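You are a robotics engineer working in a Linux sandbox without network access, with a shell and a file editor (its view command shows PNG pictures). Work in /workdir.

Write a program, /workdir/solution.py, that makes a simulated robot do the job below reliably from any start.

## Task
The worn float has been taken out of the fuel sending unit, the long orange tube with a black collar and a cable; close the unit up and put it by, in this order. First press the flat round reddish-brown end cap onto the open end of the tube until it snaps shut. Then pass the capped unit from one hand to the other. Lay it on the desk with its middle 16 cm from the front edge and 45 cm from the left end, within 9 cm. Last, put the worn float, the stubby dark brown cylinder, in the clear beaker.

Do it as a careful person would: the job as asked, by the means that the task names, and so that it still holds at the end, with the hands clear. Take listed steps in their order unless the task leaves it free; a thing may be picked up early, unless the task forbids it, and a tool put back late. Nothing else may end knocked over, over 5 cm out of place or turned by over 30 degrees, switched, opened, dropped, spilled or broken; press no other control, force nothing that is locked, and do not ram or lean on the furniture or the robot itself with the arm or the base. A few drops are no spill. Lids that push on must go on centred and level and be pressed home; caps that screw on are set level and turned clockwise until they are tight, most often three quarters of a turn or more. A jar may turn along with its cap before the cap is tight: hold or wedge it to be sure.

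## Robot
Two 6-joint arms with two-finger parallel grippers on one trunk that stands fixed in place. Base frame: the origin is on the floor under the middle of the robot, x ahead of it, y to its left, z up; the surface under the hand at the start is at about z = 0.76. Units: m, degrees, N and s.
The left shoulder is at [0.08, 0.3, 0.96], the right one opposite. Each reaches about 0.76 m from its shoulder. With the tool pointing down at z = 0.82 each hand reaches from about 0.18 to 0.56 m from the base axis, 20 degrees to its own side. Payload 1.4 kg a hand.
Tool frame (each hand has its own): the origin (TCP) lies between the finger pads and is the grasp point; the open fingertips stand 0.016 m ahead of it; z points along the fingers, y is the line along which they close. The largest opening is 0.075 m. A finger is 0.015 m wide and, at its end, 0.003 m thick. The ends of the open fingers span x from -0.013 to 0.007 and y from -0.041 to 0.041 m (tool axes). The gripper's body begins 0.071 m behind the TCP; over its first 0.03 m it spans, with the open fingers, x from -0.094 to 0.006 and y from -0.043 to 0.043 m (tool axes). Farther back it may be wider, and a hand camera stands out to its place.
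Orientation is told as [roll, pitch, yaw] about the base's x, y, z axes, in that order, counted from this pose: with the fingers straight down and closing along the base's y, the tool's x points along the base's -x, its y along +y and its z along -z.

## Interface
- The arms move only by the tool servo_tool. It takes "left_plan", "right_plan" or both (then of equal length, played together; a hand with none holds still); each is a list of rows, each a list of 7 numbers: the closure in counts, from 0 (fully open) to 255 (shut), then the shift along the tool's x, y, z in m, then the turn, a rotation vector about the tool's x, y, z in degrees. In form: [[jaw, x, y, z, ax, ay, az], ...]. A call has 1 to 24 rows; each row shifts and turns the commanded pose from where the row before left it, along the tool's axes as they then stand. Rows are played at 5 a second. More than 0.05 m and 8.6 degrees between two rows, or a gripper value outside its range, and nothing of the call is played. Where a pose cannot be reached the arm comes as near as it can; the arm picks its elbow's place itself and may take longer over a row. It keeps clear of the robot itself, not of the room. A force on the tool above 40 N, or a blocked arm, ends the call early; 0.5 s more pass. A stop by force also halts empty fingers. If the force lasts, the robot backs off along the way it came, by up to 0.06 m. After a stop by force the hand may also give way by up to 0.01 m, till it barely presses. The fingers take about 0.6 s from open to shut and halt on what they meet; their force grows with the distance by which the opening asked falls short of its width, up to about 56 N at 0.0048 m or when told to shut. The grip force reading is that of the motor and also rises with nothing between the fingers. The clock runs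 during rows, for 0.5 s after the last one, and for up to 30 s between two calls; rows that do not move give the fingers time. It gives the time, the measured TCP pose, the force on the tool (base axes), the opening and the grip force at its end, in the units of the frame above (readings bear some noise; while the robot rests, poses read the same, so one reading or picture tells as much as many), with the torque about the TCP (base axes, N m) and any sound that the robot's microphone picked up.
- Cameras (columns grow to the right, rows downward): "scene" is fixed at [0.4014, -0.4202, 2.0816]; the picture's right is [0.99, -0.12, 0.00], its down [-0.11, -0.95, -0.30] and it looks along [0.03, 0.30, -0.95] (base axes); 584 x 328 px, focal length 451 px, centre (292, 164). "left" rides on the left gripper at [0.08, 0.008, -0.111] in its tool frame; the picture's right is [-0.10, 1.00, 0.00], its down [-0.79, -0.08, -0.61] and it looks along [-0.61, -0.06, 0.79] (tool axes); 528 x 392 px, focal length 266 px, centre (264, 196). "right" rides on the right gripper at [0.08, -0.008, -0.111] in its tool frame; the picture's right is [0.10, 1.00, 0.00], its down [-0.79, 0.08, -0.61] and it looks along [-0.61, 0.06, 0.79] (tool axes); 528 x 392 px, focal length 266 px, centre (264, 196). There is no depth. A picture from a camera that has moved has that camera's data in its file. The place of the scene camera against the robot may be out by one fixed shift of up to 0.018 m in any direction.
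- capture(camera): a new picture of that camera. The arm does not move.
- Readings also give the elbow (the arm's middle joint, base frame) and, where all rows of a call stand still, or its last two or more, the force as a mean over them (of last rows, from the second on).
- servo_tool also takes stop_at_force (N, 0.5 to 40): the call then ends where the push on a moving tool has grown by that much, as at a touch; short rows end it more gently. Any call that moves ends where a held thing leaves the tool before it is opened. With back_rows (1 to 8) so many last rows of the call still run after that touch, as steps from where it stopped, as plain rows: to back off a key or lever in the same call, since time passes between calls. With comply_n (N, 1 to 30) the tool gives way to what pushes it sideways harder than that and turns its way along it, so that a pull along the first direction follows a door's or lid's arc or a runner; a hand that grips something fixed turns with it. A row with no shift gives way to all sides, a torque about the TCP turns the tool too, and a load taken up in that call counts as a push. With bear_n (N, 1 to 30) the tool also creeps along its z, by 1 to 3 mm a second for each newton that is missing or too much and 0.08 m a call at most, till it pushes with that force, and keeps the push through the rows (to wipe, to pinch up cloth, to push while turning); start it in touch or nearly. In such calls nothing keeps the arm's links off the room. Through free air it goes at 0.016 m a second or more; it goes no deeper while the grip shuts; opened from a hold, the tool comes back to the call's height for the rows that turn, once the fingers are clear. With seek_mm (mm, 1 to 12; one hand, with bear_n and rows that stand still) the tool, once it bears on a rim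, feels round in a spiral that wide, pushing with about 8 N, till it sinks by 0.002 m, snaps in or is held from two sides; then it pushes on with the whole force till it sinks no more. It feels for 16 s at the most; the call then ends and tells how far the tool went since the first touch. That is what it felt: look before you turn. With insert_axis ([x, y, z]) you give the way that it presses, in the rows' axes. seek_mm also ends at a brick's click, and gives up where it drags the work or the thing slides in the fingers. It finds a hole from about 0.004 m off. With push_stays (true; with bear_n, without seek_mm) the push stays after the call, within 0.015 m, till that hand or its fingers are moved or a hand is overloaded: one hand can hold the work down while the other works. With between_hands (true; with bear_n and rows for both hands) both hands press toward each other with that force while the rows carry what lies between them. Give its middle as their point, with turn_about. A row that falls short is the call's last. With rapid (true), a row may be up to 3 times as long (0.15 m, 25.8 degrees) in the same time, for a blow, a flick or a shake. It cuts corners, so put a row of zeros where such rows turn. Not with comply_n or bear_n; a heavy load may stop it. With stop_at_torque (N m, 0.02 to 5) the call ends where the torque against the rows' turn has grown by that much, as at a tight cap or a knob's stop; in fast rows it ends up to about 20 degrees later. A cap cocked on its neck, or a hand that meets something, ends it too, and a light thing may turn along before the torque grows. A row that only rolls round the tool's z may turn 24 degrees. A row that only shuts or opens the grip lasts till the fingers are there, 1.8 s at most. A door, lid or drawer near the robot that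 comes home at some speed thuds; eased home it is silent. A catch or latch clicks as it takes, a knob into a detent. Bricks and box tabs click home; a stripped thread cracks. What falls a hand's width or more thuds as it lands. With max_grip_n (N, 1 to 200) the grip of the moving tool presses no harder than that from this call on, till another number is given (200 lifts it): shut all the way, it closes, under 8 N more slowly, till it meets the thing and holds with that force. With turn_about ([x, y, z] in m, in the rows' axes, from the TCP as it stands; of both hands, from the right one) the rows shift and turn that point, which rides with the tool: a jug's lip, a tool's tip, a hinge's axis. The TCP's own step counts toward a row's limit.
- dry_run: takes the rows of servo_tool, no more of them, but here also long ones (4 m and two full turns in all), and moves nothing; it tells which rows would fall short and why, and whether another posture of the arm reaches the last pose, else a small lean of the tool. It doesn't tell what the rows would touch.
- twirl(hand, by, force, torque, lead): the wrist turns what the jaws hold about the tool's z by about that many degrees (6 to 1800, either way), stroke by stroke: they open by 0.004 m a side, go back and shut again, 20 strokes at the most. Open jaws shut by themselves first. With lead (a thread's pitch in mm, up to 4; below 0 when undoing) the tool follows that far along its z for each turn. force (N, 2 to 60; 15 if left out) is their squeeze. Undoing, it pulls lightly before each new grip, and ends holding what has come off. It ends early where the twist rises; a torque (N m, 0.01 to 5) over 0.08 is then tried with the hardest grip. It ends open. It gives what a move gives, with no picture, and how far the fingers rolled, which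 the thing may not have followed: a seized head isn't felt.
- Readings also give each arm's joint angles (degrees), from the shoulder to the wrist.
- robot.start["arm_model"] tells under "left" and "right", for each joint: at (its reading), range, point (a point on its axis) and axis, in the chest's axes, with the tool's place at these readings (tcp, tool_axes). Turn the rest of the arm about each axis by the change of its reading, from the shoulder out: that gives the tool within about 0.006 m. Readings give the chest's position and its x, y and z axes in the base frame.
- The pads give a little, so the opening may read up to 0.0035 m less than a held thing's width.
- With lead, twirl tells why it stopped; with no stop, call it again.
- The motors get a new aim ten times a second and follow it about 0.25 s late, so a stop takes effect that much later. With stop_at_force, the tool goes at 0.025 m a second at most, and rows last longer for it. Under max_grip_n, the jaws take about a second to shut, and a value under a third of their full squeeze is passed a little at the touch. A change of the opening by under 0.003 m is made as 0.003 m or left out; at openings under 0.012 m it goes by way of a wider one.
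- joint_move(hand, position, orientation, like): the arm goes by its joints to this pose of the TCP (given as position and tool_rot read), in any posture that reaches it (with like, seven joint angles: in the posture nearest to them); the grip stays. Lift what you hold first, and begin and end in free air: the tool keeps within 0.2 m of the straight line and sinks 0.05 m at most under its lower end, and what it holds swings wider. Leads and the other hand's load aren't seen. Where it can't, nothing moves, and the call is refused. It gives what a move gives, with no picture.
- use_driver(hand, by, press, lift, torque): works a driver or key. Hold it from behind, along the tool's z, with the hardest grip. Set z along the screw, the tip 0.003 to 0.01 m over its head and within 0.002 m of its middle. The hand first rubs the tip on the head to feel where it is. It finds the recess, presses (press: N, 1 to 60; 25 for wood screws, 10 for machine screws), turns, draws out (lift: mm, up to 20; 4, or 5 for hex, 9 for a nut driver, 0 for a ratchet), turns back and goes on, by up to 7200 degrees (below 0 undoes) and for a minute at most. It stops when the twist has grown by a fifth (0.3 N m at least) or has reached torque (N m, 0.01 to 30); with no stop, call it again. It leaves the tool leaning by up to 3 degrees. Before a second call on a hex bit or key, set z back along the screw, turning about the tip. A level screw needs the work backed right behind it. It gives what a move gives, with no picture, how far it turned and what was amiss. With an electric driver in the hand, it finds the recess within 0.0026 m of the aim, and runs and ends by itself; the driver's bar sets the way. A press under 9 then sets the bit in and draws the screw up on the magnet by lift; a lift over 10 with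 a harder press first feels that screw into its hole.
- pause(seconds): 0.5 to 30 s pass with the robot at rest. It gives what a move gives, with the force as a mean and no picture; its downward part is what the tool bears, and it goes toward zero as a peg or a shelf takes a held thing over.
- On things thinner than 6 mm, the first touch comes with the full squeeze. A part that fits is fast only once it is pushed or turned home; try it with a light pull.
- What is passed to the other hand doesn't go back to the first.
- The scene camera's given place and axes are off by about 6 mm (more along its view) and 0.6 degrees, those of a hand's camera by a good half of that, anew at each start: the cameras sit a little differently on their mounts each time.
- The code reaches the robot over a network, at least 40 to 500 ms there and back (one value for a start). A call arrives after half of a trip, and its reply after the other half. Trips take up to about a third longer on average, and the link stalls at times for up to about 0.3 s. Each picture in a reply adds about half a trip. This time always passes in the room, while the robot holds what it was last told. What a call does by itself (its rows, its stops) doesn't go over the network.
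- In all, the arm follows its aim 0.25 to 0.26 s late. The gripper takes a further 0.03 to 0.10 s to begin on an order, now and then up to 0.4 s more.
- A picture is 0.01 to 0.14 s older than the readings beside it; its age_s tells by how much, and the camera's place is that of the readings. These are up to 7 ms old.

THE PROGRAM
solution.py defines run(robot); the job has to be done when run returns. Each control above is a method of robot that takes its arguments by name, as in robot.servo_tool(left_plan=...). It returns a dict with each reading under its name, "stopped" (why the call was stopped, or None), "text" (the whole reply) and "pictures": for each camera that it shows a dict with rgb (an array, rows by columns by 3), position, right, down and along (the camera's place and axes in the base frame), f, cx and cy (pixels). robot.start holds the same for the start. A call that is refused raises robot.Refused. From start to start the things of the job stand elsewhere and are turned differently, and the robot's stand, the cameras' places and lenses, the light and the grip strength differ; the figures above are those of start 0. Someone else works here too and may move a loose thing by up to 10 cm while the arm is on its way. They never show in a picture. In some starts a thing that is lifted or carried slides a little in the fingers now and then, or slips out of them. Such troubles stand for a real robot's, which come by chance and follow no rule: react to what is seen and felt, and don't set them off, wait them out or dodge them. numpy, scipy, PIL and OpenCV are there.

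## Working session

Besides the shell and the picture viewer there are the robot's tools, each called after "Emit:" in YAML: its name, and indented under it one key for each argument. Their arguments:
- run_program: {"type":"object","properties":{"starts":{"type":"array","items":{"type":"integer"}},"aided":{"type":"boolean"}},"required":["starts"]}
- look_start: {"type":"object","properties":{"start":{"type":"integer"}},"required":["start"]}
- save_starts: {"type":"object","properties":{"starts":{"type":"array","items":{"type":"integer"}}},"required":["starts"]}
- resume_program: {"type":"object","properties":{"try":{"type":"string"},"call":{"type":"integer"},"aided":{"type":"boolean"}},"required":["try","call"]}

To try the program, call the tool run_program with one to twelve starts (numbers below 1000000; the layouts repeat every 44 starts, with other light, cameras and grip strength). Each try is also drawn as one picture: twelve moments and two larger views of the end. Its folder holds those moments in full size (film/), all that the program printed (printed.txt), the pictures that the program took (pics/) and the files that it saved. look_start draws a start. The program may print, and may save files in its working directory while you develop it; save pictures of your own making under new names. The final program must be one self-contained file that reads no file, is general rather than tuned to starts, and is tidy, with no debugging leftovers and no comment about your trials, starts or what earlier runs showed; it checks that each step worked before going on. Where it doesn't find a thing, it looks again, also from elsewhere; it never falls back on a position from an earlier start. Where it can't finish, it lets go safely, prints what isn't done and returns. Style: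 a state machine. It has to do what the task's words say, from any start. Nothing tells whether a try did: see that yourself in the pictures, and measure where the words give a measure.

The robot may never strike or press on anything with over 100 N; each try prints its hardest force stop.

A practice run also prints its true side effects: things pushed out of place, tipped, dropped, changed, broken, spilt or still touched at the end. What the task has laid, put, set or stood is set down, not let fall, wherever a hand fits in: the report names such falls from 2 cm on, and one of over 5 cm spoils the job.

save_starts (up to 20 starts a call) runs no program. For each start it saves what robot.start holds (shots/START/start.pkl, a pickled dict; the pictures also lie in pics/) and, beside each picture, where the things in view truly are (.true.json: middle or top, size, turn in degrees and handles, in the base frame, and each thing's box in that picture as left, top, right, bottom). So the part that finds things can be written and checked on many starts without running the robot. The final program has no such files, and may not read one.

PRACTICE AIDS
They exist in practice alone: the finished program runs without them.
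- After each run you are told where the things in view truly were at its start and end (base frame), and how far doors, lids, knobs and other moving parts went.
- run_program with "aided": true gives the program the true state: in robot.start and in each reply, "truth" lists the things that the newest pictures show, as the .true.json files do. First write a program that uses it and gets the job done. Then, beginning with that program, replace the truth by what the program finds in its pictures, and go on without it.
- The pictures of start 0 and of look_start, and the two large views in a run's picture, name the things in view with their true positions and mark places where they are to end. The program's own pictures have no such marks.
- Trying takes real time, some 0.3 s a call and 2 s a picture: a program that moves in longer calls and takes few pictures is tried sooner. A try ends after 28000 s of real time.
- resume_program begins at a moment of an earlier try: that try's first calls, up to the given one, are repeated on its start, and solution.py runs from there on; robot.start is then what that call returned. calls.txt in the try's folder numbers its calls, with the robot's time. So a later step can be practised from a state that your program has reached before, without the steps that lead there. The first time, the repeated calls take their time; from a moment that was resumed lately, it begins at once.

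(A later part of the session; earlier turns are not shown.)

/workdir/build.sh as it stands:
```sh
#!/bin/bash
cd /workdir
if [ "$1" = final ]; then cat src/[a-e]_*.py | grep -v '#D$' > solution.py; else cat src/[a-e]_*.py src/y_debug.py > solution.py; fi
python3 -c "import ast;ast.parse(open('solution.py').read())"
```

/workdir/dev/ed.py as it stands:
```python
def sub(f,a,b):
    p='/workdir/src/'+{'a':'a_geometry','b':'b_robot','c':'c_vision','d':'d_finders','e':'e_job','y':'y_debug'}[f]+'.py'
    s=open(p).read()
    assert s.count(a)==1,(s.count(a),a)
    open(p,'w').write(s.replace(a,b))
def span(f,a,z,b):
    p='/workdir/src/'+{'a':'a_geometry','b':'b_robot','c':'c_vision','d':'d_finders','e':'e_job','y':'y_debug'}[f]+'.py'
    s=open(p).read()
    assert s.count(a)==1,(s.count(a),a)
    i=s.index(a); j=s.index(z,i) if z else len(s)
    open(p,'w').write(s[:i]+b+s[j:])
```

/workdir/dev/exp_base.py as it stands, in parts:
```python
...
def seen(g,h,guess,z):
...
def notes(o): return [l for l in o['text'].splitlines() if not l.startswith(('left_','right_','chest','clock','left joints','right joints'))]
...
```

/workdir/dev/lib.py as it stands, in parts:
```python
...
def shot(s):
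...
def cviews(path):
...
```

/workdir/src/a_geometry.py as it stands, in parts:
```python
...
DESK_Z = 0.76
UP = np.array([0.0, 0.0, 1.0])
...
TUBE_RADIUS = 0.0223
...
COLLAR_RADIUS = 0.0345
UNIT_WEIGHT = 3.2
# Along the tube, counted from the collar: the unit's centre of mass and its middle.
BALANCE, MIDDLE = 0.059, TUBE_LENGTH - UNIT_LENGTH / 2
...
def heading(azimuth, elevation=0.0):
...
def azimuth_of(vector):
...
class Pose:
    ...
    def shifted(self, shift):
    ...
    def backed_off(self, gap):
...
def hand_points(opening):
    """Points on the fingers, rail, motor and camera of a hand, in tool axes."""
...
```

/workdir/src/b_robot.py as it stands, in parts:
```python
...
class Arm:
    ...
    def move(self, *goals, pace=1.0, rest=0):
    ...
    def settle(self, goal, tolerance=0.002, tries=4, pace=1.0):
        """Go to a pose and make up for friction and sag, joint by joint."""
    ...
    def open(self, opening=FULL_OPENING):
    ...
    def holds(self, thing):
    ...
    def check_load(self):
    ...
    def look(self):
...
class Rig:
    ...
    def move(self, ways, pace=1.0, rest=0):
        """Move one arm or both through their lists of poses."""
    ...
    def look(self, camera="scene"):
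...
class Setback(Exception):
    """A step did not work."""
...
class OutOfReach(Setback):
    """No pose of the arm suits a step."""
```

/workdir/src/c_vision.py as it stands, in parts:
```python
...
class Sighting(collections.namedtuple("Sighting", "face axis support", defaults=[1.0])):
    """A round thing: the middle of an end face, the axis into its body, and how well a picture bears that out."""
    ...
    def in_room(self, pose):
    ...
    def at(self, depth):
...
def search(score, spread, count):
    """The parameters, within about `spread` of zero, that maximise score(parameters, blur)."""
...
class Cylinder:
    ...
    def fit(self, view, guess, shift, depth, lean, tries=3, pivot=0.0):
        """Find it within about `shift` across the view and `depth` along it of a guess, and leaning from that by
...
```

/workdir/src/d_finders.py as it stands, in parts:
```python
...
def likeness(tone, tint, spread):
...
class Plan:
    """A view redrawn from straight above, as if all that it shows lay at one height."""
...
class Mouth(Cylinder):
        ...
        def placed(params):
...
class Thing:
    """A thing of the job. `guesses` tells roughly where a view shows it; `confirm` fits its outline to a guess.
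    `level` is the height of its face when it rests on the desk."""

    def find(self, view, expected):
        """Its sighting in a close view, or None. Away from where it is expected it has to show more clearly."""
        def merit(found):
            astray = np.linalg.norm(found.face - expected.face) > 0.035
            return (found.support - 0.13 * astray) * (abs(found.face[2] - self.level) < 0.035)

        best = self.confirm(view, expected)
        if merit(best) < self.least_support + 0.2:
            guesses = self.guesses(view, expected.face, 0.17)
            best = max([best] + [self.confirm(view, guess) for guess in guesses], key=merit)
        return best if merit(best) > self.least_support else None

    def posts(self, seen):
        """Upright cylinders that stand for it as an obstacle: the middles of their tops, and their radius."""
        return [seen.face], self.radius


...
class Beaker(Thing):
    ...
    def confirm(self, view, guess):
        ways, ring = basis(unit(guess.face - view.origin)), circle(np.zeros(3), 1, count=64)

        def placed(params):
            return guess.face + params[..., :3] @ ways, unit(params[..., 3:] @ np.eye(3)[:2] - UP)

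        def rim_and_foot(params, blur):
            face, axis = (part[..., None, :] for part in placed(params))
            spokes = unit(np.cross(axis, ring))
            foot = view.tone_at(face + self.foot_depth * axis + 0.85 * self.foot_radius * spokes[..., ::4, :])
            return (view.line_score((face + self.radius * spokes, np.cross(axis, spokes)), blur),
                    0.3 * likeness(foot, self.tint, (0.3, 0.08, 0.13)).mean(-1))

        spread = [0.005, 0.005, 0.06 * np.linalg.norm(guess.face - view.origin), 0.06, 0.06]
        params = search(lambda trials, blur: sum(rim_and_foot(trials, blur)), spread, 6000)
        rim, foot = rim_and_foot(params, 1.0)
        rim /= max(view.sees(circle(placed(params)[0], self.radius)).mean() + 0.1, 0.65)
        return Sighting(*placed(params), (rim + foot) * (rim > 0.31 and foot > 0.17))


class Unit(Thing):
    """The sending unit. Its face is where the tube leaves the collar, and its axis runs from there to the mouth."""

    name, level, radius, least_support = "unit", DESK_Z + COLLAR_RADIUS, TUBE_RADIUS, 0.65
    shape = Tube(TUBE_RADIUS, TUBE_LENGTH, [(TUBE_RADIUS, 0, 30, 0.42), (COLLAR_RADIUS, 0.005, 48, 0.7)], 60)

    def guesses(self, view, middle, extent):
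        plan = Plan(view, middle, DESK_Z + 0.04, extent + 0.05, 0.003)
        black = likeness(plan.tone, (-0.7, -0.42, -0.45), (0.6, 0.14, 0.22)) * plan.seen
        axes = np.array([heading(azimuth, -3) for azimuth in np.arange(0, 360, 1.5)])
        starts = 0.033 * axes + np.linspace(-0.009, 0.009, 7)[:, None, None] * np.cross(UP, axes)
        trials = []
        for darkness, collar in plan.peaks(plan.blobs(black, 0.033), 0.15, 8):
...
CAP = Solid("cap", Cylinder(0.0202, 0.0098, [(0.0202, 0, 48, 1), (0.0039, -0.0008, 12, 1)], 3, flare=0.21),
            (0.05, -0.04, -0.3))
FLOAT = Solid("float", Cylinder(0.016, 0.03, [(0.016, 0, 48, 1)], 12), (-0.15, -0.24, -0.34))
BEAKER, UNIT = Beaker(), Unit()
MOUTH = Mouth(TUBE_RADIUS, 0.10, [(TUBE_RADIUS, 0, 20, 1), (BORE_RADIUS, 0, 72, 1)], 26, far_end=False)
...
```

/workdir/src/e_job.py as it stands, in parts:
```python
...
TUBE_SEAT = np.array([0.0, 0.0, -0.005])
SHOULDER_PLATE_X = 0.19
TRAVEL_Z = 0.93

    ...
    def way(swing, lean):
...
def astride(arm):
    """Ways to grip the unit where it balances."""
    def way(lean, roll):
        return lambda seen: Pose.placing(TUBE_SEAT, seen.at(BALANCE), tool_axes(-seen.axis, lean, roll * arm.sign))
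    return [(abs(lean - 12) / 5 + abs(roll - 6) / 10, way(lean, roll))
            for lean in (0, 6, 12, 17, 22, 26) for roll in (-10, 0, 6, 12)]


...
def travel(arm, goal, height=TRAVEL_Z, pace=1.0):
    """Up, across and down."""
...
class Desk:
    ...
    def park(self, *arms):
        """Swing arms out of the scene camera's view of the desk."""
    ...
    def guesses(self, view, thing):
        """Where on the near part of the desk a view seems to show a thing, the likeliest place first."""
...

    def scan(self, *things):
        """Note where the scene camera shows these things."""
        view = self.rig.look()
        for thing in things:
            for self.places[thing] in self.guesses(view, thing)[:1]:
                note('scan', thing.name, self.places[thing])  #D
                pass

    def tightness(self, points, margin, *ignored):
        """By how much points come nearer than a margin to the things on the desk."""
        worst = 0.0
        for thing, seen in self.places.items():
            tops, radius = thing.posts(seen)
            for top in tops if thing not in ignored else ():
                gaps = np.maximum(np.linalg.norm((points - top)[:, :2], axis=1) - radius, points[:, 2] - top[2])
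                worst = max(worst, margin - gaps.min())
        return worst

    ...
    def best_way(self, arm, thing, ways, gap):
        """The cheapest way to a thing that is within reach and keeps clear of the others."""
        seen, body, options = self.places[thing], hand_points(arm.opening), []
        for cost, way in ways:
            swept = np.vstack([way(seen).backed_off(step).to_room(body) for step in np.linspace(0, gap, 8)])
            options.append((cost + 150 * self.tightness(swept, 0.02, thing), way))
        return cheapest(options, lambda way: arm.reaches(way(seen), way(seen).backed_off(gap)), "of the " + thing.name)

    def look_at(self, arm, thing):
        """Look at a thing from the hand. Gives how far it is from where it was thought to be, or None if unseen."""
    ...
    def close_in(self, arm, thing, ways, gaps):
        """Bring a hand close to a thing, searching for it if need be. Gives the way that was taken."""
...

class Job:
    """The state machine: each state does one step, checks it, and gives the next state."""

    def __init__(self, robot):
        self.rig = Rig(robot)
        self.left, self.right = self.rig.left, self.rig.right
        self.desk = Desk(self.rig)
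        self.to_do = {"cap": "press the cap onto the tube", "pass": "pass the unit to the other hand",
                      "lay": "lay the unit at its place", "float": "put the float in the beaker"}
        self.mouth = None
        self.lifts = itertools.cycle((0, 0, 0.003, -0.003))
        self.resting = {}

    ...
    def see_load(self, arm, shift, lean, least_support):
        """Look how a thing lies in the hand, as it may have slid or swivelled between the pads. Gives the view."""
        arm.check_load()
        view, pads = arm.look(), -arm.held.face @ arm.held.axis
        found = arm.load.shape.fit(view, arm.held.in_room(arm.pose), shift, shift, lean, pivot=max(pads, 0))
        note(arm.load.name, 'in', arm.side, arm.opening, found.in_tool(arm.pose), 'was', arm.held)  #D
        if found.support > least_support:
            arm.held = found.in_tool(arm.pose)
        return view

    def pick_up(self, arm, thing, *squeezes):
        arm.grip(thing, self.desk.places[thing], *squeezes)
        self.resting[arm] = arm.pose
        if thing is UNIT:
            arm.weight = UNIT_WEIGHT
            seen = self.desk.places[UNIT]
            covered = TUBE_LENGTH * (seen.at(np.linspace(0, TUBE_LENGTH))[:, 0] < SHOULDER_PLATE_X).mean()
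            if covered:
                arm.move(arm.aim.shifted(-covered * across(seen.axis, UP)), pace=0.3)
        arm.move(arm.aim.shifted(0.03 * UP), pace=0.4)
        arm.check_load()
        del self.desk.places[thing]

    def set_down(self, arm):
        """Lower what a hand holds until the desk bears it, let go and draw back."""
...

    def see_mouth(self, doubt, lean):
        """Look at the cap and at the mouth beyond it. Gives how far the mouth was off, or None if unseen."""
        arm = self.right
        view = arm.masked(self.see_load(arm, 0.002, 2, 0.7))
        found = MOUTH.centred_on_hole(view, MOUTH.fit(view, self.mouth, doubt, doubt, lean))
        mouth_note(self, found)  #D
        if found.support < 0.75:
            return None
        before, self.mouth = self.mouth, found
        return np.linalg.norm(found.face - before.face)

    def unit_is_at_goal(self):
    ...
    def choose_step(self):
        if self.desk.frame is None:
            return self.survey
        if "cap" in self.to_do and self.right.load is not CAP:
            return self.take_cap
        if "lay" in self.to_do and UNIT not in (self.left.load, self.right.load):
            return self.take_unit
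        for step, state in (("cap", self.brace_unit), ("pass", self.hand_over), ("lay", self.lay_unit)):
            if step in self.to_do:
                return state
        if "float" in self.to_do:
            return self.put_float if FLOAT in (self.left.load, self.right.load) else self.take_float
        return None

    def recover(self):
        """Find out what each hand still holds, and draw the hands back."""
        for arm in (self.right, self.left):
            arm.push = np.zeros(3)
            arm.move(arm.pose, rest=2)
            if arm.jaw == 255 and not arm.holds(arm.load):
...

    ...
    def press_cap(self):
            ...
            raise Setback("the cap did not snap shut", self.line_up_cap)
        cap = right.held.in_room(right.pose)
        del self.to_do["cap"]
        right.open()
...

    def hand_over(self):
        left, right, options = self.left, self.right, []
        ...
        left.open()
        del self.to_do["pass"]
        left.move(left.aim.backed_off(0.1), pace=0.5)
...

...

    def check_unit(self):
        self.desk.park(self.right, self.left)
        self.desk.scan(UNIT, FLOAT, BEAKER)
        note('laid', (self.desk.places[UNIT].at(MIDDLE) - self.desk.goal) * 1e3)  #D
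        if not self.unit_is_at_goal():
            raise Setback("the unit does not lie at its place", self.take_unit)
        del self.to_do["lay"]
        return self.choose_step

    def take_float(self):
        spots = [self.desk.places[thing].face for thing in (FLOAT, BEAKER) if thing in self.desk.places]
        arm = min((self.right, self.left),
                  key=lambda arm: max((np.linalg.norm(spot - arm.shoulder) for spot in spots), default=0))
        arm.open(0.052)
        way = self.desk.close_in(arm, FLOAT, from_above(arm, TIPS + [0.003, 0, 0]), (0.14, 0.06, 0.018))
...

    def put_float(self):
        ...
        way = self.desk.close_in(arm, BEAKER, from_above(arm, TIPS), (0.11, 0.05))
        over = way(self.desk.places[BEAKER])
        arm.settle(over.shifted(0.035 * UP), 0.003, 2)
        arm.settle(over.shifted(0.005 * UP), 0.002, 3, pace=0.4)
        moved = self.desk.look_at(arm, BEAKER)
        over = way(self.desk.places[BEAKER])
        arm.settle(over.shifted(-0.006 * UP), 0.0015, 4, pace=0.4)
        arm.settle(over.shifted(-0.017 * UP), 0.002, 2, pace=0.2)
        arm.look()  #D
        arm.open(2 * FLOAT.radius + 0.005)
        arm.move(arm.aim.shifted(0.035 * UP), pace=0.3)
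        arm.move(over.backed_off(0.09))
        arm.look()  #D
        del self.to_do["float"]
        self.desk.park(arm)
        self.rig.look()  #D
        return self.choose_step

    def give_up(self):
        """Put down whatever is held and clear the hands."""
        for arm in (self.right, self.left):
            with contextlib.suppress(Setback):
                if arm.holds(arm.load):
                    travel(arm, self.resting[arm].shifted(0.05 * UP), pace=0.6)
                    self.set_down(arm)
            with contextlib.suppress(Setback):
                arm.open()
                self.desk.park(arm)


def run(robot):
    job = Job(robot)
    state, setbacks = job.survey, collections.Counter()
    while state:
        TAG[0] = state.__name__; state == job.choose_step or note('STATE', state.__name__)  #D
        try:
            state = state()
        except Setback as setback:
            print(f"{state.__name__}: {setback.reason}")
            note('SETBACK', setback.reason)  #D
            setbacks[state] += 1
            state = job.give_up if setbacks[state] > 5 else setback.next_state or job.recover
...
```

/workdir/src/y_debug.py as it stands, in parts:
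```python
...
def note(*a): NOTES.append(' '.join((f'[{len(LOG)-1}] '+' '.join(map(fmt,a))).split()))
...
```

View /workdir/v/m.png

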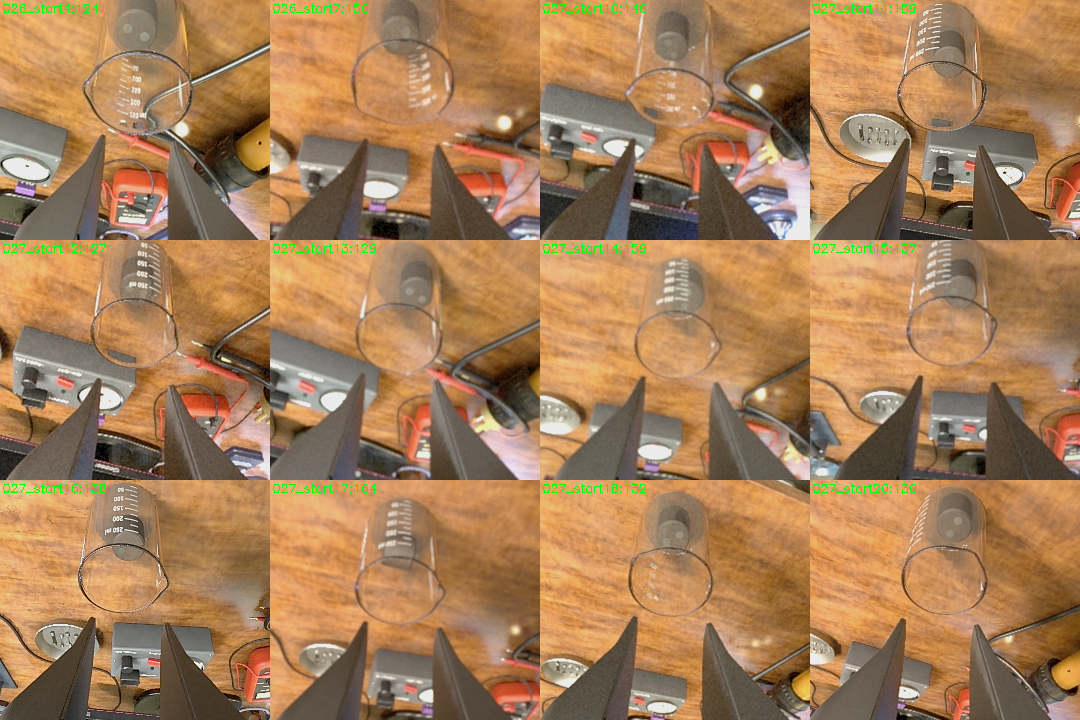

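```bash
cd /workdir && cat > dev/cf.py <<'E'
exec(open('/workdir/dev/lib.py').read())
import sys,re
def stat(v,b):
    foot=b.at(0.072)
    pl=Plan(v,foot,foot[2],0.03)
    lk=likeness(pl.tone,(-0.25,-0.33,-0.4),(0.4,0.07,0.13))*pl.seen
    m=cv2.blur(lk.astype(np.float32),(11,11))
    m=m*(np.linalg.norm(pl.points-foot,axis=-1)<0.022)
    i=np.unravel_index(m.argmax(),m.shape)
    return round(float(m.max()),2),cv2.blur(pl.tone,(9,9))[i].round(2)
for d in sorted(glob.glob('/workdir/runs/02[467]_start*')):
    r=d.split('/')[-1]
    try: V=[v for v in cviews(r) if v.tag=='put_float']
    except Exception as e: continue
    if len(V)<3 or V[-1].cam!='scene': continue
    N=[l for l in open(d+'/notes.txt') if 'close beaker <' in l]
    def S(l):
        m=re.search(r'<\[(.*?)\] \[(.*?)\]',l); return Sighting(np.array(m[1].split(),float)/1e3,np.array(m[2].split(),float))
    b=S(N[-1]); 
    print(r,'before',*stat(V[-6],b),*stat(V[-5],b),'after',*stat(V[-2],b))
E
python3 dev/cf.py
```

```text
026_start4 before 0.15 [-0.16 -0.19 -0.33] 0.16 [-0.16 -0.21 -0.34] after 0.87 [-0.12 -0.34 -0.43]
026_start7 before 0.15 [-0.17 -0.19 -0.3 ] 0.1 [-0.18 -0.18 -0.28] after 0.89 [-0.16 -0.33 -0.42]
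027_start10 before 0.05 [-0.03 -0.16 -0.26] 0.1 [-0.01 -0.19 -0.33] after 0.86 [-0.15 -0.32 -0.4 ]
027_start11 before 0.32 [ 0.06 -0.26 -0.37] 0.29 [ 0.09 -0.26 -0.37] after 0.85 [-0.19 -0.33 -0.4 ]
027_start12 before 0.15 [ 0.19 -0.24 -0.36] 0.15 [-0.1  -0.19 -0.31] after 0.71 [ 0.06 -0.35 -0.43]
027_start13 before 0.07 [ 0.04 -0.17 -0.31] 0.11 [-0.09 -0.17 -0.29] after 0.88 [-0.14 -0.33 -0.42]
027_start14 before 0.35 [ 0.21 -0.3  -0.41] 0.31 [ 0.19 -0.28 -0.39] after 0.8 [-0.08 -0.34 -0.42]
027_start15 before 0.24 [ 0.1  -0.25 -0.37] 0.2 [ 0.08 -0.24 -0.35] after 0.87 [-0.21 -0.32 -0.39]
027_start16 before 0.16 [-0.03 -0.22 -0.34] 0.16 [ 0.14 -0.25 -0.35] after 0.83 [-0.26 -0.31 -0.41]
027_start17 before 0.27 [ 0.16 -0.26 -0.37] 0.2 [ 0.18 -0.25 -0.35] after 0.83 [-0.16 -0.32 -0.43]
027_start18 before 0.06 [-0.05 -0.17 -0.27] 0.08 [-0.07 -0.16 -0.28] after 0.89 [-0.19 -0.33 -0.42]
027_start20 before 0.06 [-0.05 -0.17 -0.27] 0.1 [-0.07 -0.17 -0.26] after 0.91 [-0.17 -0.34 -0.41]
027_start9 before 0.07 [-0.11 -0.17 -0.26] 0.11 [ 0.02 -0.18 -0.27] after 0.92 [-0.22 -0.33 -0.4 ]
```

```bash
cd /workdir && ls shots | wc -l && python3 - <<'E'
exec(open('/workdir/dev/lib.py').read())
R=[]
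for s in sorted(map(int,os.listdir('shots'))):
    o,T=shot(s); u=T.get('fuel sending unit')
    if not u: continue
    m=np.array(u['middle']); k=[k for k in u if 'turn' in k][0]; mouth=m+0.1915*heading(u[k])
    R.append((round(float(np.linalg.norm((mouth-[0.08,0.3,0])[:2])),3),s,mouth[:2].round(3)))
for r in sorted(R,key=lambda r:r[0])[:12]: print(*r)
E
grep -vE 'TEXT' runs/028_start21/notes.txt | head -30 | cut -c1-180
```

```text
60
[1] mount [-1.2 4.1 0.6] 0.8462
[2] mount [-1.5 0.9 3.8] 0.7308
[19] scan unit <[330.9 465.8 797.9] [-0.801 -0.597 -0.046] 0.51>
[19] scan cap <[421.5 212.1 769.8] [-0. -0. -1.] 0.60>
[19] scan float <[479.5 254.1 790. ] [-0. -0. -1.] 0.71>
[19] scan beaker <[441.5 86.1 854. ] [-0. -0. -1.] 1.02>
[19] goal [0.357 0.337 0.76 ]
[22] close cap <[405.1 240. 782.1] [-0.022 0.04 -0.999] 0.81> [-16.5 27.9 12.3]
[24] close cap <[406.1 237. 778.4] [-0.018 0.042 -0.999] 0.84> [ 1. -3. -3.7]
[27] close cap <[410.5 233.3 777.4] [-0.022 0.056 -0.998] 0.73> [ 4.4 -3.7 -1. ]
[36] cap in right 0.0439 <[ 0.2 0.1 11.4] [0.628 0.057 0.776] 0.82> was <[ 0.8 -1.6 10.5] [0.639 0.046 0.768] 0.73>
[40] close unit <[332. 495.1 798.9] [-0.771 -0.63 -0.095] 0.93> [ 1.1 29.3 0.9]
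[42] close unit <[329.1 494.7 799. ] [-0.767 -0.633 -0.103] 0.91> [-2.8 -0.3 0.2]
[44] close unit <[327.5 492.6 798.2] [-0.769 -0.631 -0.1 ] 0.94> [-1.7 -2.1 -0.8]
[52] SETBACK a move was stopped (stopped in row 3 (left hand): the force on the tool passed its limit at 40 N (the readings are from after the stop); the commanded pose is now the Traceback (most recent call last):
  File "<stdin>", line 6, in <module>
KeyError: 'middle'
```

Emit:
look_start:
  start: 65

```text
clock: 0.0
left_position: [0.2403, 0.3121, 0.8729]
left_tool_rot: [11.9, -37.5, -19.0]
left_contact_force: [-1.3, 0.2, 0.4]
left_torque: [0.0, 0.0, -0.03]
left_grip_width: 0.075
left_finger_force: 0.0
left_joint angles: [-0.3, -51.9, 0.0, 164.0, 28.8, 89.9, -15.2]
left_elbow: [-0.128, 0.2991, 1.123]
right_position: [0.2406, -0.3127, 0.8738]
right_tool_rot: [-12.4, -37.5, 19.8]
right_contact_force: [-0.8, -1.2, 0.4]
right_torque: [0.03, 0.05, 0.0]
right_grip_width: 0.075
right_finger_force: 0.0
right_joint angles: [-0.3, -51.9, 0.0, 163.9, 28.9, 89.8, -15.9]
right_elbow: [-0.1281, -0.299, 1.123]
chest position: [-0.001, -0.0018, 0.9602]
chest axes: [[1.0, 0.0, 0.0011], [0.0, 1.0, 0.002], [-0.0011, -0.002, 1.0]]
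pictures: runs/033_start65/pics/000_scene.png, runs/033_start65/pics/000_right.png, runs/033_start65/pics/000_left.png
```

```bash
cd /workdir && python3 - <<'E'
exec(open('/workdir/dev/lib.py').read())
R=[]
for s in sorted(map(int,os.listdir('shots'))):
    o,T=shot(s); u=T.get('fuel sending unit')
    if not u: continue
    if not R: print(u)
    m=np.array(u[[k for k in u if 'middle' in k or 'pos' in k or 'centre' in k][0]]); k=[k for k in u if 'turn' in k or 'yaw' in k][0]; mouth=m+0.1915*heading(u[k])
    R.append((round(float(np.linalg.norm((mouth-[0.08,0.3,0])[:2])),3),s,mouth[:2].round(3)))
for r in sorted(R,key=lambda r:r[0])[:12]: print(*r)
E
python3 -c "
import cv2
im=cv2.imread('/workdir/runs/033_start65/pics/000_scene.png'); print(im.shape); cv2.imwrite('/workdir/v/m.png',cv2.resize(im,None,fx=1.8,fy=1.8,interpolation=cv2.INTER_CUBIC))"
```

```text
{'name': 'fuel sending unit', 'centre': [0.51, 0.187, 0.794], 'size': [0.077, 0.069, 0.383], 'yaw': -166.0, 'tilt': 93, 'foot_top_z': [0.744, 0.844], 'box': [87, 15, 205, 320]}
0.065 21 [0.14  0.276]
0.198 32 [0.24  0.184]
0.2 17 [0.257 0.207]
0.209 27 [0.259 0.193]
0.214 20 [0.279 0.223]
0.217 9 [0.244 0.157]
0.217 53 [0.244 0.157]
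0.218 43 [0.235 0.146]
0.22 42 [0.258 0.17 ]
0.223 24 [0.257 0.165]
0.223 33 [0.253 0.159]
0.226 23 [0.272 0.181]
(328, 584, 3)
```

View /workdir/v/m.png

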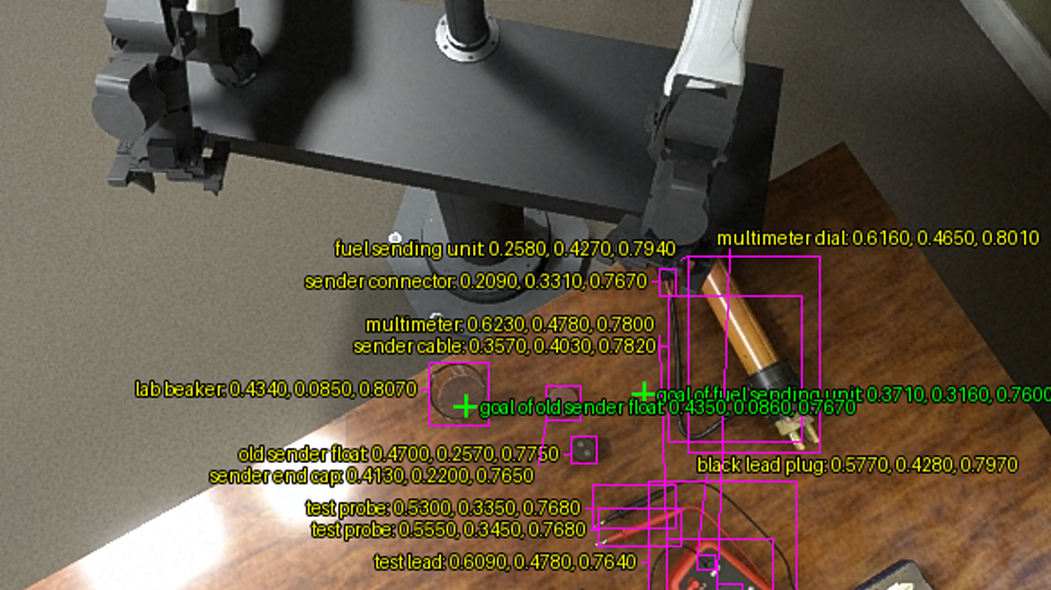

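```bash
cd /workdir && python3 - <<'E'
exec(open('dev/ed.py').read())
sub('d','''        return Sighting(*placed(params), (rim + foot) * (rim > 0.31 and foot > 0.17))
''','''        return Sighting(*placed(params), (rim + foot) * (rim > 0.31 and foot > 0.17))

    def shows_float(self, view, seen):
        """Whether a dark grey patch as large as the float shows over its foot."""
        middle = seen.at(self.foot_depth - FLOAT.radius)
        plan = Plan(view, middle, middle[2], self.foot_radius)
        grey = cv2.blur(likeness(plan.tone, (-0.25, -0.33, -0.4), (0.4, 0.07, 0.13)) * plan.seen, (11, 11))
        return grey[np.linalg.norm(plan.points - middle, axis=-1) < 0.022].max() > 0.5
''')
sub('e','SHOULDER_PLATE_X = 0.19\n','')
span('e','''    def scan(self, *things):''','''    def tightness''','''    def scan(self, *things):
        """Note where the scene camera shows these things. Gives those that it shows."""
        view = self.rig.look()
        shown = {thing: guess for thing in things for guess in self.guesses(view, thing)[:1]}
        [note('scan', thing.name, guess) for thing, guess in shown.items()]  #D
        self.places.update(shown)
        return shown

''')
sub('e','''        seen, body, options = self.places[thing], hand_points(arm.opening), []
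''','''        seen, body, options = self.places[thing], hand_points(arm.opening), []
        if thing is FLOAT and self.tightness(seen.face[None], 0, FLOAT, UNIT) > 0:
            raise OutOfReach("the fingers do not fit between the float and the beaker")
''')
span('e','''        self.to_do = {"cap"''','''        self.resting = {}''','''        self.done = set()
        self.mouth = None
        self.lifts = itertools.cycle((0.001, 0.003, -0.002, 0.001, 0.006, -0.005))
''')
sub('e','''class Job:
    """The state machine: each state does one step, checks it, and gives the next state."""
''','''STEPS = {"cap": "press the cap onto the tube", "pass": "pass the unit to the other hand",
         "lay": "lay the unit at its place", "float": "put the float in the beaker"}


class Job:
    """The state machine: each state does one step, checks it, and gives the next state."""
''')
span('e','''        if thing is UNIT:
            arm.weight = UNIT_WEIGHT''','''        arm.check_load()
        del self.desk''','''        arm.weight = thing.weight
        try:
            arm.move(arm.aim.shifted(0.03 * UP), pace=0.4)
        except Setback as stop:
            if arm.holds(thing):
                arm.open(arm.opening + 0.014)
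                raise Setback(f"the {thing.name} is stuck fast and would have to be forced", self.give_up) from stop
''')
sub('e','''    def see_mouth(self, doubt, lean):''','''    def put_back(self, arm):
        """Set a hand's load down where it came from, and clear the hand."""
        if arm.holds(arm.load):
            arm.weight = arm.load.weight
            travel(arm, self.resting[arm].shifted(0.05 * UP), pace=0.6)
            self.set_down(arm)
        self.desk.park(arm)

    def see_mouth(self, doubt, lean):''')
span('e','''        if "cap" in self.to_do and''','''    def recover''','''        if "cap" not in self.done and self.right.load is not CAP:
            return self.take_cap
        if "lay" not in self.done and UNIT not in (self.left.load, self.right.load):
            return self.take_unit
        for step, state in (("cap", self.brace_unit), ("pass", self.hand_over), ("lay", self.lay_unit)):
            if step not in self.done:
                return state
        if "float" not in self.done:
            return self.put_float if FLOAT in (self.left.load, self.right.load) else self.take_float
        return None

''')
sub('e','''        arm = self.right
        arm.open(0.064)
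''','''        arm = self.right
        if self.left.load:
            self.desk.park(arm)
            self.put_back(self.left)
        arm.open(0.064)
''')
span('e','''        cap = right.held.in_room(right.pose)
        del self''','''    def hand_over''','''        return self.check_cap

    def check_cap(self):
        """Let the cap go, and see that the tube's mouth no longer shows."""
        arm = self.right
        cap = arm.held.in_room(arm.pose)
        self.done.add("cap")
        arm.open()
        arm.move(arm.aim.shifted(-0.06 * self.mouth.axis), pace=0.5)
        view = arm.look()
        capped, bare = CAP.shape.fit(view, cap, 0.008, 0.008, 5), MOUTH.fit(view, self.mouth, 0.008, 0.008, 5)
        note('capped', capped, bare)  #D
        arm.move(arm.aim.shifted(0.12 * heading(azimuth_of(self.mouth.axis) - 130)))
        if bare.support > max(capped.support + 0.1, 0.8):
            self.done.remove("cap")
            raise Setback("the cap did not stay on the tube")
        return self.choose_step

''')
sub('e','del self.to_do["pass"]','self.done.add("pass")')
span('e','''    def check_unit(self):''','''    def take_float''','''    def check_unit(self):
        """See that the unit lies at its place; if the scene camera leaves doubt, look from the hand."""
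        self.done.discard("lay")
        self.desk.park(self.right, self.left)
        if UNIT not in self.desk.scan(UNIT, FLOAT, BEAKER) or not self.unit_is_at_goal():
            self.desk.close_in(self.right, UNIT, astride(self.right), (0.15,))
            if not self.unit_is_at_goal():
                raise Setback("the unit does not lie at its place", self.take_unit)
            self.desk.park(self.right)
        note('laid', (self.desk.places[UNIT].at(MIDDLE) - self.desk.goal) * 1e3)  #D
        self.done.add("lay")
        return self.choose_step

''')
span('e','''        over = way(self.desk.places[BEAKER])
        arm.settle(over.shifted(0.035''',None,'''        over = way(self.desk.places[BEAKER])
        arm.settle(over.shifted(0.035 * UP), 0.003, 2)
        for height in (0.005, 0.04):
            arm.settle(over.shifted(height * UP), 0.002, 3, pace=0.4)
            moved = self.desk.look_at(arm, BEAKER)
            if moved is not None:
                break
        if moved is None or moved > 0.015:
            raise Setback("the beaker is not under the float")
        over = way(self.desk.places[BEAKER])
        arm.settle(over.shifted(-0.006 * UP), 0.0015, 4, pace=0.4)
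        arm.settle(over.shifted(-0.017 * UP), 0.002, 2, pace=0.2)
        arm.open(2 * FLOAT.radius + 0.005)
        arm.move(arm.aim.shifted(0.035 * UP), pace=0.3)
        for gap in (0.05, 0.1):
            arm.move(over.backed_off(gap))
            if BEAKER.shows_float(arm.look(), self.desk.places[BEAKER]):
                self.done.add("float")
                return self.check_unit
        raise Setback("the float is not to be seen in the beaker")

    def give_up(self):
        """Put down whatever is held and clear the hands."""
        for arm in sorted((self.right, self.left), key=lambda arm: arm.load is not None):
            with contextlib.suppress(Setback):
                self.put_back(arm)
            with contextlib.suppress(Setback):
                arm.open()


def run(robot):
    job = Job(robot)
    state, setbacks = job.survey, collections.Counter()
    while state:
        TAG[0] = state.__name__; state == job.choose_step or note('STATE', state.__name__)  #D
        try:
            state = state()
        except Setback as setback:
            print(f"{state.__name__}: {setback.reason}")
            note('SETBACK', setback.reason)  #D
            setbacks[state] += 1
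            state = job.give_up if setbacks[state] > MOST_SETBACKS else setback.next_state or job.recover
    for step, words in STEPS.items():
        if step not in job.done:
            print("Not done:", words)
''')
sub('e','''STEPS = {"cap"''','''MOST_SETBACKS = 7
STEPS = {"cap"''')
sub('e','for roll in (-10, 0, 6, 12)]','for roll in (-10, 0, 6, 12, 25, 35, 45)]')
sub('d','''    `level` is the height of its face when it rests on the desk."""
''','''    `level` is the height of its face when it rests on the desk."""

    weight = 0.0
''')
sub('d','''    name, level, radius, least_support = "unit", DESK_Z + COLLAR_RADIUS, TUBE_RADIUS, 0.65
''','''    name, level, radius, least_support, weight = "unit", DESK_Z + COLLAR_RADIUS, TUBE_RADIUS, 0.65, 3.2
''')
sub('a','UNIT_WEIGHT = 3.2\n','')
import re
for f in ('b_robot','e_job'):
    p=f'src/{f}.py'; s=open(p).read(); open(p,'w').write(s.replace('UNIT_WEIGHT','UNIT.weight'))
E
grep -n to_do src/[a-e]*; ./build.sh
```

```text
src/e_job.py:318:        arm = self.left if "pass" in self.to_do else self.right
```

Emit:
run_program:
  starts: [19,65]

```text
start 19: the program crashed; ended at 26 s after 24 calls; force stops 0; side effects: sender/cap is still touched; picture: runs/034_start19/film.png
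truly, at the start (base frame, m): fuel sending unit middle [0.51, 0.195, 0.794], turned -165.0 degrees; desk front top [0.445, -0.308, 0.76], turned -96.0 degrees; old sender float middle [0.544, -0.116, 0.775], turned 165.0 degrees; lab beaker middle [0.367, -0.165, 0.807], turned 159.0 degrees; sender connector middle [0.409, 0.165, 0.767], turned 61.0 degrees; connector latch middle [0.391, 0.158, 0.767], turned to -0.0 degrees (shut 0.0, open 14.0); sender cable middle [0.562, 0.106, 0.782]; sender end cap middle [0.47, -0.059, 0.765], turned -96.0 degrees; fuse holder cap middle [0.688, -0.305, 0.821], turned -96.0 degrees; tester switch middle [0.693, -0.264, 0.814], turned to -10.0 degrees (shut -10.0, open 10.0); one amp fuse middle [0.7, -0.374, 0.767], turned -101.0 degrees; fuel gauge tester middle [0.722, -0.256, 0.795], turned -96.0 degrees; fuse dish middle [0.697, -0.399, 0.77], turned -96.0 degrees; one amp fuse middle [0.702, -0.387, 0.767], turned -96.0 degrees; test probe middle [0.634, -0.064, 0.768], turned 102.0 degrees; test probe middle [0.659, -0.076, 0.768], turned 98.0 degrees
truly, at the end (base frame, m): fuel sending unit middle [0.51, 0.195, 0.794], turned -165.0 degrees; desk front top [0.445, -0.308, 0.76], turned -96.0 degrees; old sender float middle [0.544, -0.116, 0.775], turned 165.0 degrees; lab beaker middle [0.387, -0.236, 0.807], turned 158.0 degrees; sender end cap middle [0.427, -0.204, 0.907], turned -83.0 degrees; tester switch middle [0.693, -0.264, 0.814], turned to -10.0 degrees (shut -10.0, open 10.0); fuse holder cap middle [0.688, -0.305, 0.821], turned -96.0 degrees; test probe middle [0.634, -0.064, 0.768], turned 102.0 degrees; test probe middle [0.659, -0.076, 0.768], turned 98.0 degrees; fuel gauge tester middle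 [0.722, -0.256, 0.795], turned -96.0 degrees; one amp fuse middle [0.7, -0.374, 0.767], turned -101.0 degrees; tester battery middle [0.769, -0.216, 0.796], turned -96.0 degrees; one amp fuse middle [0.702, -0.387, 0.767], turned -96.0 degrees; sender cable middle [0.562, 0.106, 0.782]; five amp fuse middle [0.697, -0.398, 0.767], turned -91.0 degrees; fuse dish middle [0.697, -0.399, 0.77], turned -96.0 degrees
truly, parts that move: connector latch turns from 0 (shut) to 14 (open) degrees: -0 at the start, -0 to -0 on the way, -0 at the end; tester switch turns from -10 (shut) to 10 (open) degrees: -10 at the start, -10 to -10 on the way, -10 at the end; multimeter dial turns from 0 (shut) to 135 (open) degrees: 0 at the start, 0 to 0 on the way, 0 at the end
Traceback (most recent call last):
  File "solution.py", line 1410, in run
    try: _run(Spy(robot))
         ~~~~^^^^^^^^^^^^
  File "solution.py", line 1378, in run
    state = state()
  File "solution.py", line 1166, in take_unit
    arm = self.left if "pass" in self.to_do else self.right
                                 ^^^^^^^^^^
AttributeError: 'Job' object has no attribute 'to_do'

start 65: the program crashed; ended at 44 s after 37 calls; force stops 0; side effects: sender/cap is still touched; picture: runs/034_start65/film.png
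truly, at the start (base frame, m): fuel sending unit middle [0.258, 0.427, 0.794], turned -128.0 degrees; desk front top [0.575, 0.03, 0.76], turned -50.0 degrees; old sender float middle [0.47, 0.257, 0.775], turned 138.0 degrees; lab beaker middle [0.434, 0.085, 0.807], turned 71.0 degrees; sender connector middle [0.209, 0.331, 0.767], turned 108.0 degrees; sender cable middle [0.357, 0.403, 0.782]; sender end cap middle [0.413, 0.22, 0.765], turned -50.0 degrees; test probe middle [0.53, 0.335, 0.768], turned 148.0 degrees; test probe middle [0.555, 0.345, 0.768], turned 144.0 degrees; keyboard middle [0.483, 0.215, 0.669], turned -49.0 degrees; black lead plug middle [0.577, 0.428, 0.797], turned -30.0 degrees; red lead plug middle [0.612, 0.416, 0.797], turned -30.0 degrees; multimeter dial middle [0.616, 0.465, 0.801], turned to 0.0 degrees (shut 0.0, open 135.0); keyboard tray middle [0.565, 0.179, 0.648], slid to 0.0 (shut 0.0, open 0.28); test lead middle [0.609, 0.478, 0.764]; multimeter middle [0.623, 0.478, 0.78], turned -30.0 degrees
truly, at the end (base frame, m): fuel sending unit middle [0.257, 0.427, 0.794], turned 157.0 degrees; desk front top [0.575, 0.03, 0.76], turned -50.0 degrees; old sender float middle [0.47, 0.257, 0.775], turned 138.0 degrees; lab beaker middle [0.434, 0.085, 0.807], turned 71.0 degrees; sender end cap middle [0.426, -0.208, 0.91], turned -76.0 degrees; sender cable middle [0.356, 0.406, 0.783]; sender connector middle [0.209, 0.331, 0.767], turned 109.0 degrees; test probe middle [0.53, 0.335, 0.768], turned 148.0 degrees; black lead plug middle [0.577, 0.428, 0.797], turned -30.0 degrees; test probe middle [0.555, 0.345, 0.768], turned 144.0 degrees; multimeter dial middle [0.616, 0.465, 0.801], turned to 0.0 degrees (shut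 0.0, open 135.0); red lead plug middle [0.612, 0.416, 0.797], turned -30.0 degrees; cut cable tie middle [0.61, 0.563, 0.762], turned -139.0 degrees; test lead middle [0.609, 0.478, 0.764]; multimeter middle [0.623, 0.478, 0.78], turned -30.0 degrees
truly, parts that move: multimeter dial turns from 0 (shut) to 135 (open) degrees: 0 at the start, 0 to 0 on the way, 0 at the end; keyboard tray slides from 0 (shut) to 280 (open) mm: 0 at the start, 0 to 0 on the way, 0 at the end; caliper slider slides from 0 (shut) to 150 (open) mm: 0 at the start, 0 to 0 on the way, 0 at the end; tester switch turns from -10 (shut) to 10 (open) degrees: -10 at the start, -10 to -10 on the way, -10 at the end
Traceback (most recent call last):
  File "solution.py", line 1410, in run
    try: _run(Spy(robot))
         ~~~~^^^^^^^^^^^^
  File "solution.py", line 1378, in run
    state = state()
  File "solution.py", line 1166, in take_unit
    arm = self.left if "pass" in self.to_do else self.right
                                 ^^^^^^^^^^
AttributeError: 'Job' object has no attribute 'to_do'
```

```bash
cd /workdir && python3 - <<'E'
exec(open('dev/ed.py').read())
sub('e','arm = self.left if "pass" in self.to_do else self.right','arm = self.right if "pass" in self.done else self.left')
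E
./build.sh; cat > dev/lint.py <<'E'
import ast,builtins,sys,re
src=open('/workdir/solution.py').read(); t=ast.parse(src)
defined=set(dir(builtins)); attrs=set(); used=set(); uattr={}
for n in ast.walk(t):
    if isinstance(n,(ast.FunctionDef,ast.ClassDef)): defined.add(n.name); attrs.add(n.name)
    if isinstance(n,ast.arg): defined.add(n.arg)
    if isinstance(n,ast.alias): defined.add(n.asname or n.name)
    if isinstance(n,ast.ExceptHandler) and n.name: defined.add(n.name)
    if isinstance(n,ast.Name):
        if isinstance(n.ctx,ast.Store): defined.add(n.id)
        else: used.add(n.id)
    if isinstance(n,ast.Attribute):
        if isinstance(n.ctx,ast.Store): attrs.add(n.attr)
        else: uattr.setdefault(n.attr,set()).add(ast.unparse(n.value))
for c in [n for n in ast.walk(t) if isinstance(n,ast.ClassDef)]:
    for s in c.body:
        if isinstance(s,ast.Assign):
            attrs|={x.id for x in ast.walk(s) if isinstance(x,ast.Name) and isinstance(x.ctx,ast.Store)}
print('undefined',used-defined)
own=lambda v:any(re.fullmatch(r'(self|arm|left|right|job|thing|view|plan|UNIT|CAP|FLOAT|BEAKER|MOUTH)(\.(desk|rig|left|right|chain|load))*',x) for x in v)
print('unknown attrs',[a for a,v in uattr.items() if a not in attrs and own(v) and a not in('face','axis','support')])
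print('unused defs',[n.name for n in ast.walk(t) if isinstance(n,(ast.FunctionDef,ast.ClassDef)) and n.name not in used and n.name not in uattr and not n.name.startswith('__')])
for f in ast.walk(t):
    if isinstance(f,ast.FunctionDef):
        st={x.id for x in ast.walk(f) if isinstance(x,ast.Name) and isinstance(x.ctx,ast.Store)}; ld={x.id for x in ast.walk(f) if isinstance(x,ast.Name) and isinstance(x.ctx,ast.Load)}
        if st-ld-{'_'}: print('unused in',f.name,st-ld-{'_'})
print('unused globals',[x.id for s in t.body if isinstance(s,ast.Assign) for x in ast.walk(s) if isinstance(x,ast.Name) and isinstance(x.ctx,ast.Store) and x.id not in used])
if 'Spy' not in src: print('long',[i+1 for i,l in enumerate(src.splitlines()) if len(l)>120])
E
python3 dev/lint.py
```

```text
undefined set()
unknown attrs []
unused defs ['truth']
unused globals ['RIG']
```

Emit:
run_program:
  starts: [19,65]

```text
start 19: the program ran to its end; ended at 166 s after 132 calls; force stops 0; side effects: none; picture: runs/035_start19/film.png
truly, at the start (base frame, m): fuel sending unit middle [0.51, 0.195, 0.794], turned -165.0 degrees; desk front top [0.445, -0.308, 0.76], turned -96.0 degrees; old sender float middle [0.544, -0.116, 0.775], turned 165.0 degrees; lab beaker middle [0.367, -0.165, 0.807], turned 159.0 degrees; sender connector middle [0.409, 0.165, 0.767], turned 61.0 degrees; connector latch middle [0.391, 0.158, 0.767], turned to -0.0 degrees (shut 0.0, open 14.0); sender cable middle [0.562, 0.106, 0.782]; sender end cap middle [0.47, -0.059, 0.765], turned -96.0 degrees; fuse holder cap middle [0.688, -0.305, 0.821], turned -96.0 degrees; tester switch middle [0.693, -0.264, 0.814], turned to -10.0 degrees (shut -10.0, open 10.0); one amp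 fuse middle [0.7, -0.374, 0.767], turned -101.0 degrees; fuel gauge tester middle [0.722, -0.256, 0.795], turned -96.0 degrees; fuse dish middle [0.697, -0.399, 0.77], turned -96.0 degrees; one amp fuse middle [0.702, -0.387, 0.767], turned -96.0 degrees; test probe middle [0.634, -0.064, 0.768], turned 102.0 degrees; test probe middle [0.659, -0.076, 0.768], turned 98.0 degrees
truly, at the end (base frame, m): fuel sending unit middle [0.524, 0.048, 0.795], turned 104.0 degrees; desk front top [0.445, -0.308, 0.76], turned -96.0 degrees; old sender float middle [0.363, -0.169, 0.779], turned 171.0 degrees; lab beaker middle [0.367, -0.165, 0.807], turned 159.0 degrees
truly, parts that move: connector latch turns from 0 (shut) to 14 (open) degrees: -0 at the start, -0 to -0 on the way, -0 at the end; tester switch turns from -10 (shut) to 10 (open) degrees: -10 at the start, -10 to -10 on the way, -10 at the end; multimeter dial turns from 0 (shut) to 135 (open) degrees: 0 at the start, 0 to 0 on the way, 0 at the end; fuel gauge needle turns from 0 (shut) to 100 (open) degrees: -0 at the start, -0 to -0 on the way, -0 at the end; keyboard tray slides from 0 (shut) to 280 (open) mm: 0 at the start, 0 to 0 on the way, 0 at the end

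start 65: the program ran to its end; ended at 134 s after 106 calls; force stops 10, the hardest at 43 N; side effects: none; picture: runs/035_start65/film.png
truly, at the start (base frame, m): fuel sending unit middle [0.258, 0.427, 0.794], turned -128.0 degrees; desk front top [0.575, 0.03, 0.76], turned -50.0 degrees; old sender float middle [0.47, 0.257, 0.775], turned 138.0 degrees; lab beaker middle [0.434, 0.085, 0.807], turned 71.0 degrees; sender connector middle [0.209, 0.331, 0.767], turned 108.0 degrees; sender cable middle [0.357, 0.403, 0.782]; sender end cap middle [0.413, 0.22, 0.765], turned -50.0 degrees; test probe middle [0.53, 0.335, 0.768], turned 148.0 degrees; test probe middle [0.555, 0.345, 0.768], turned 144.0 degrees; keyboard middle [0.483, 0.215, 0.669], turned -49.0 degrees; black lead plug middle [0.577, 0.428, 0.797], turned -30.0 degrees; red lead plug middle [0.612, 0.416, 0.797], turned -30.0 degrees; multimeter dial middle [0.616, 0.465, 0.801], turned to 0.0 degrees (shut 0.0, open 135.0); keyboard tray middle [0.565, 0.179, 0.648], slid to 0.0 (shut 0.0, open 0.28); test lead middle [0.609, 0.478, 0.764]; multimeter middle [0.623, 0.478, 0.78], turned -30.0 degrees
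truly, at the end (base frame, m): fuel sending unit middle [0.257, 0.428, 0.794], turned 146.0 degrees; desk front top [0.575, 0.03, 0.76], turned -50.0 degrees; old sender float middle [0.47, 0.257, 0.775], turned 138.0 degrees; lab beaker middle [0.434, 0.085, 0.807], turned 71.0 degrees; sender cable middle [0.357, 0.408, 0.787]; sender connector middle [0.211, 0.331, 0.768], turned 110.0 degrees; sender end cap middle [0.394, 0.224, 0.765], turned -55.0 degrees; test probe middle [0.53, 0.335, 0.768], turned 148.0 degrees; test probe middle [0.555, 0.345, 0.768], turned 144.0 degrees; black lead plug middle [0.577, 0.428, 0.797], turned -30.0 degrees; test lead middle [0.609, 0.478, 0.764]; multimeter dial middle [0.616, 0.465, 0.801], turned to 0.0 degrees (shut 0.0, open 135.0); multimeter middle [0.623, 0.478, 0.78], turned -30.0 degrees; test lead middle [0.626, 0.489, 0.766]
truly, parts that move: multimeter dial turns from 0 (shut) to 135 (open) degrees: 0 at the start, 0 to 0 on the way, 0 at the end; keyboard tray slides from 0 (shut) to 280 (open) mm: 0 at the start, 0 to 0 on the way, 0 at the end; caliper slider slides from 0 (shut) to 150 (open) mm: 0 at the start, 0 to 0 on the way, 0 at the end; tester switch turns from -10 (shut) to 10 (open) degrees: -10 at the start, -10 to -10 on the way, -10 at the end
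take_unit: a move was stopped (stopped in row 3 (left hand): the force on the tool passed its limit at 43 N (the readings are from after the stop); the commanded pose is now the measured one)
recover: a move was stopped (stopped in row 4 (left hand): the force on the tool passed its limit at 43 N (the readings are from after the stop); the commanded pose is now the measured one)
recover: a move was stopped (stopped in row 4 (left hand): the force on the tool passed its limit at 43 N (the readings are from after the stop); the commanded pose is now the measured one)
recover: a move was stopped (stopped in row 4 (left hand): the force on the tool passed its limit at 43 N (the readings are from after the stop); the commanded pose is now the measured one)
recover: a move was stopped (stopped in row 4 (left hand): the force on the tool passed its limit at 43 N (the readings are from after the stop); the commanded pose is now the measured one)
recover: a move was stopped (stopped in row 4 (left hand): the force on the tool passed its limit at 43 N (the readings are from after the stop); the commanded pose is now the measured one)
recover: a move was stopped (stopped in row 4 (left hand): the force on the tool passed its limit at 43 N (the readings are from after the stop); the commanded pose is now the measured one)
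recover: a move was stopped (stopped in row 4 (left hand): the force on the tool passed its limit at 42 N (the readings are from after the stop); the commanded pose is now the measured one)
recover: a move was stopped (stopped in row 4 (left hand): the force on the tool passed its limit at 43 N (the readings are from after the stop); the commanded pose is now the measured one)
Not done: press the cap onto the tube
Not done: pass the unit to the other hand
Not done: lay the unit at its place
Not done: put the float in the beaker
```

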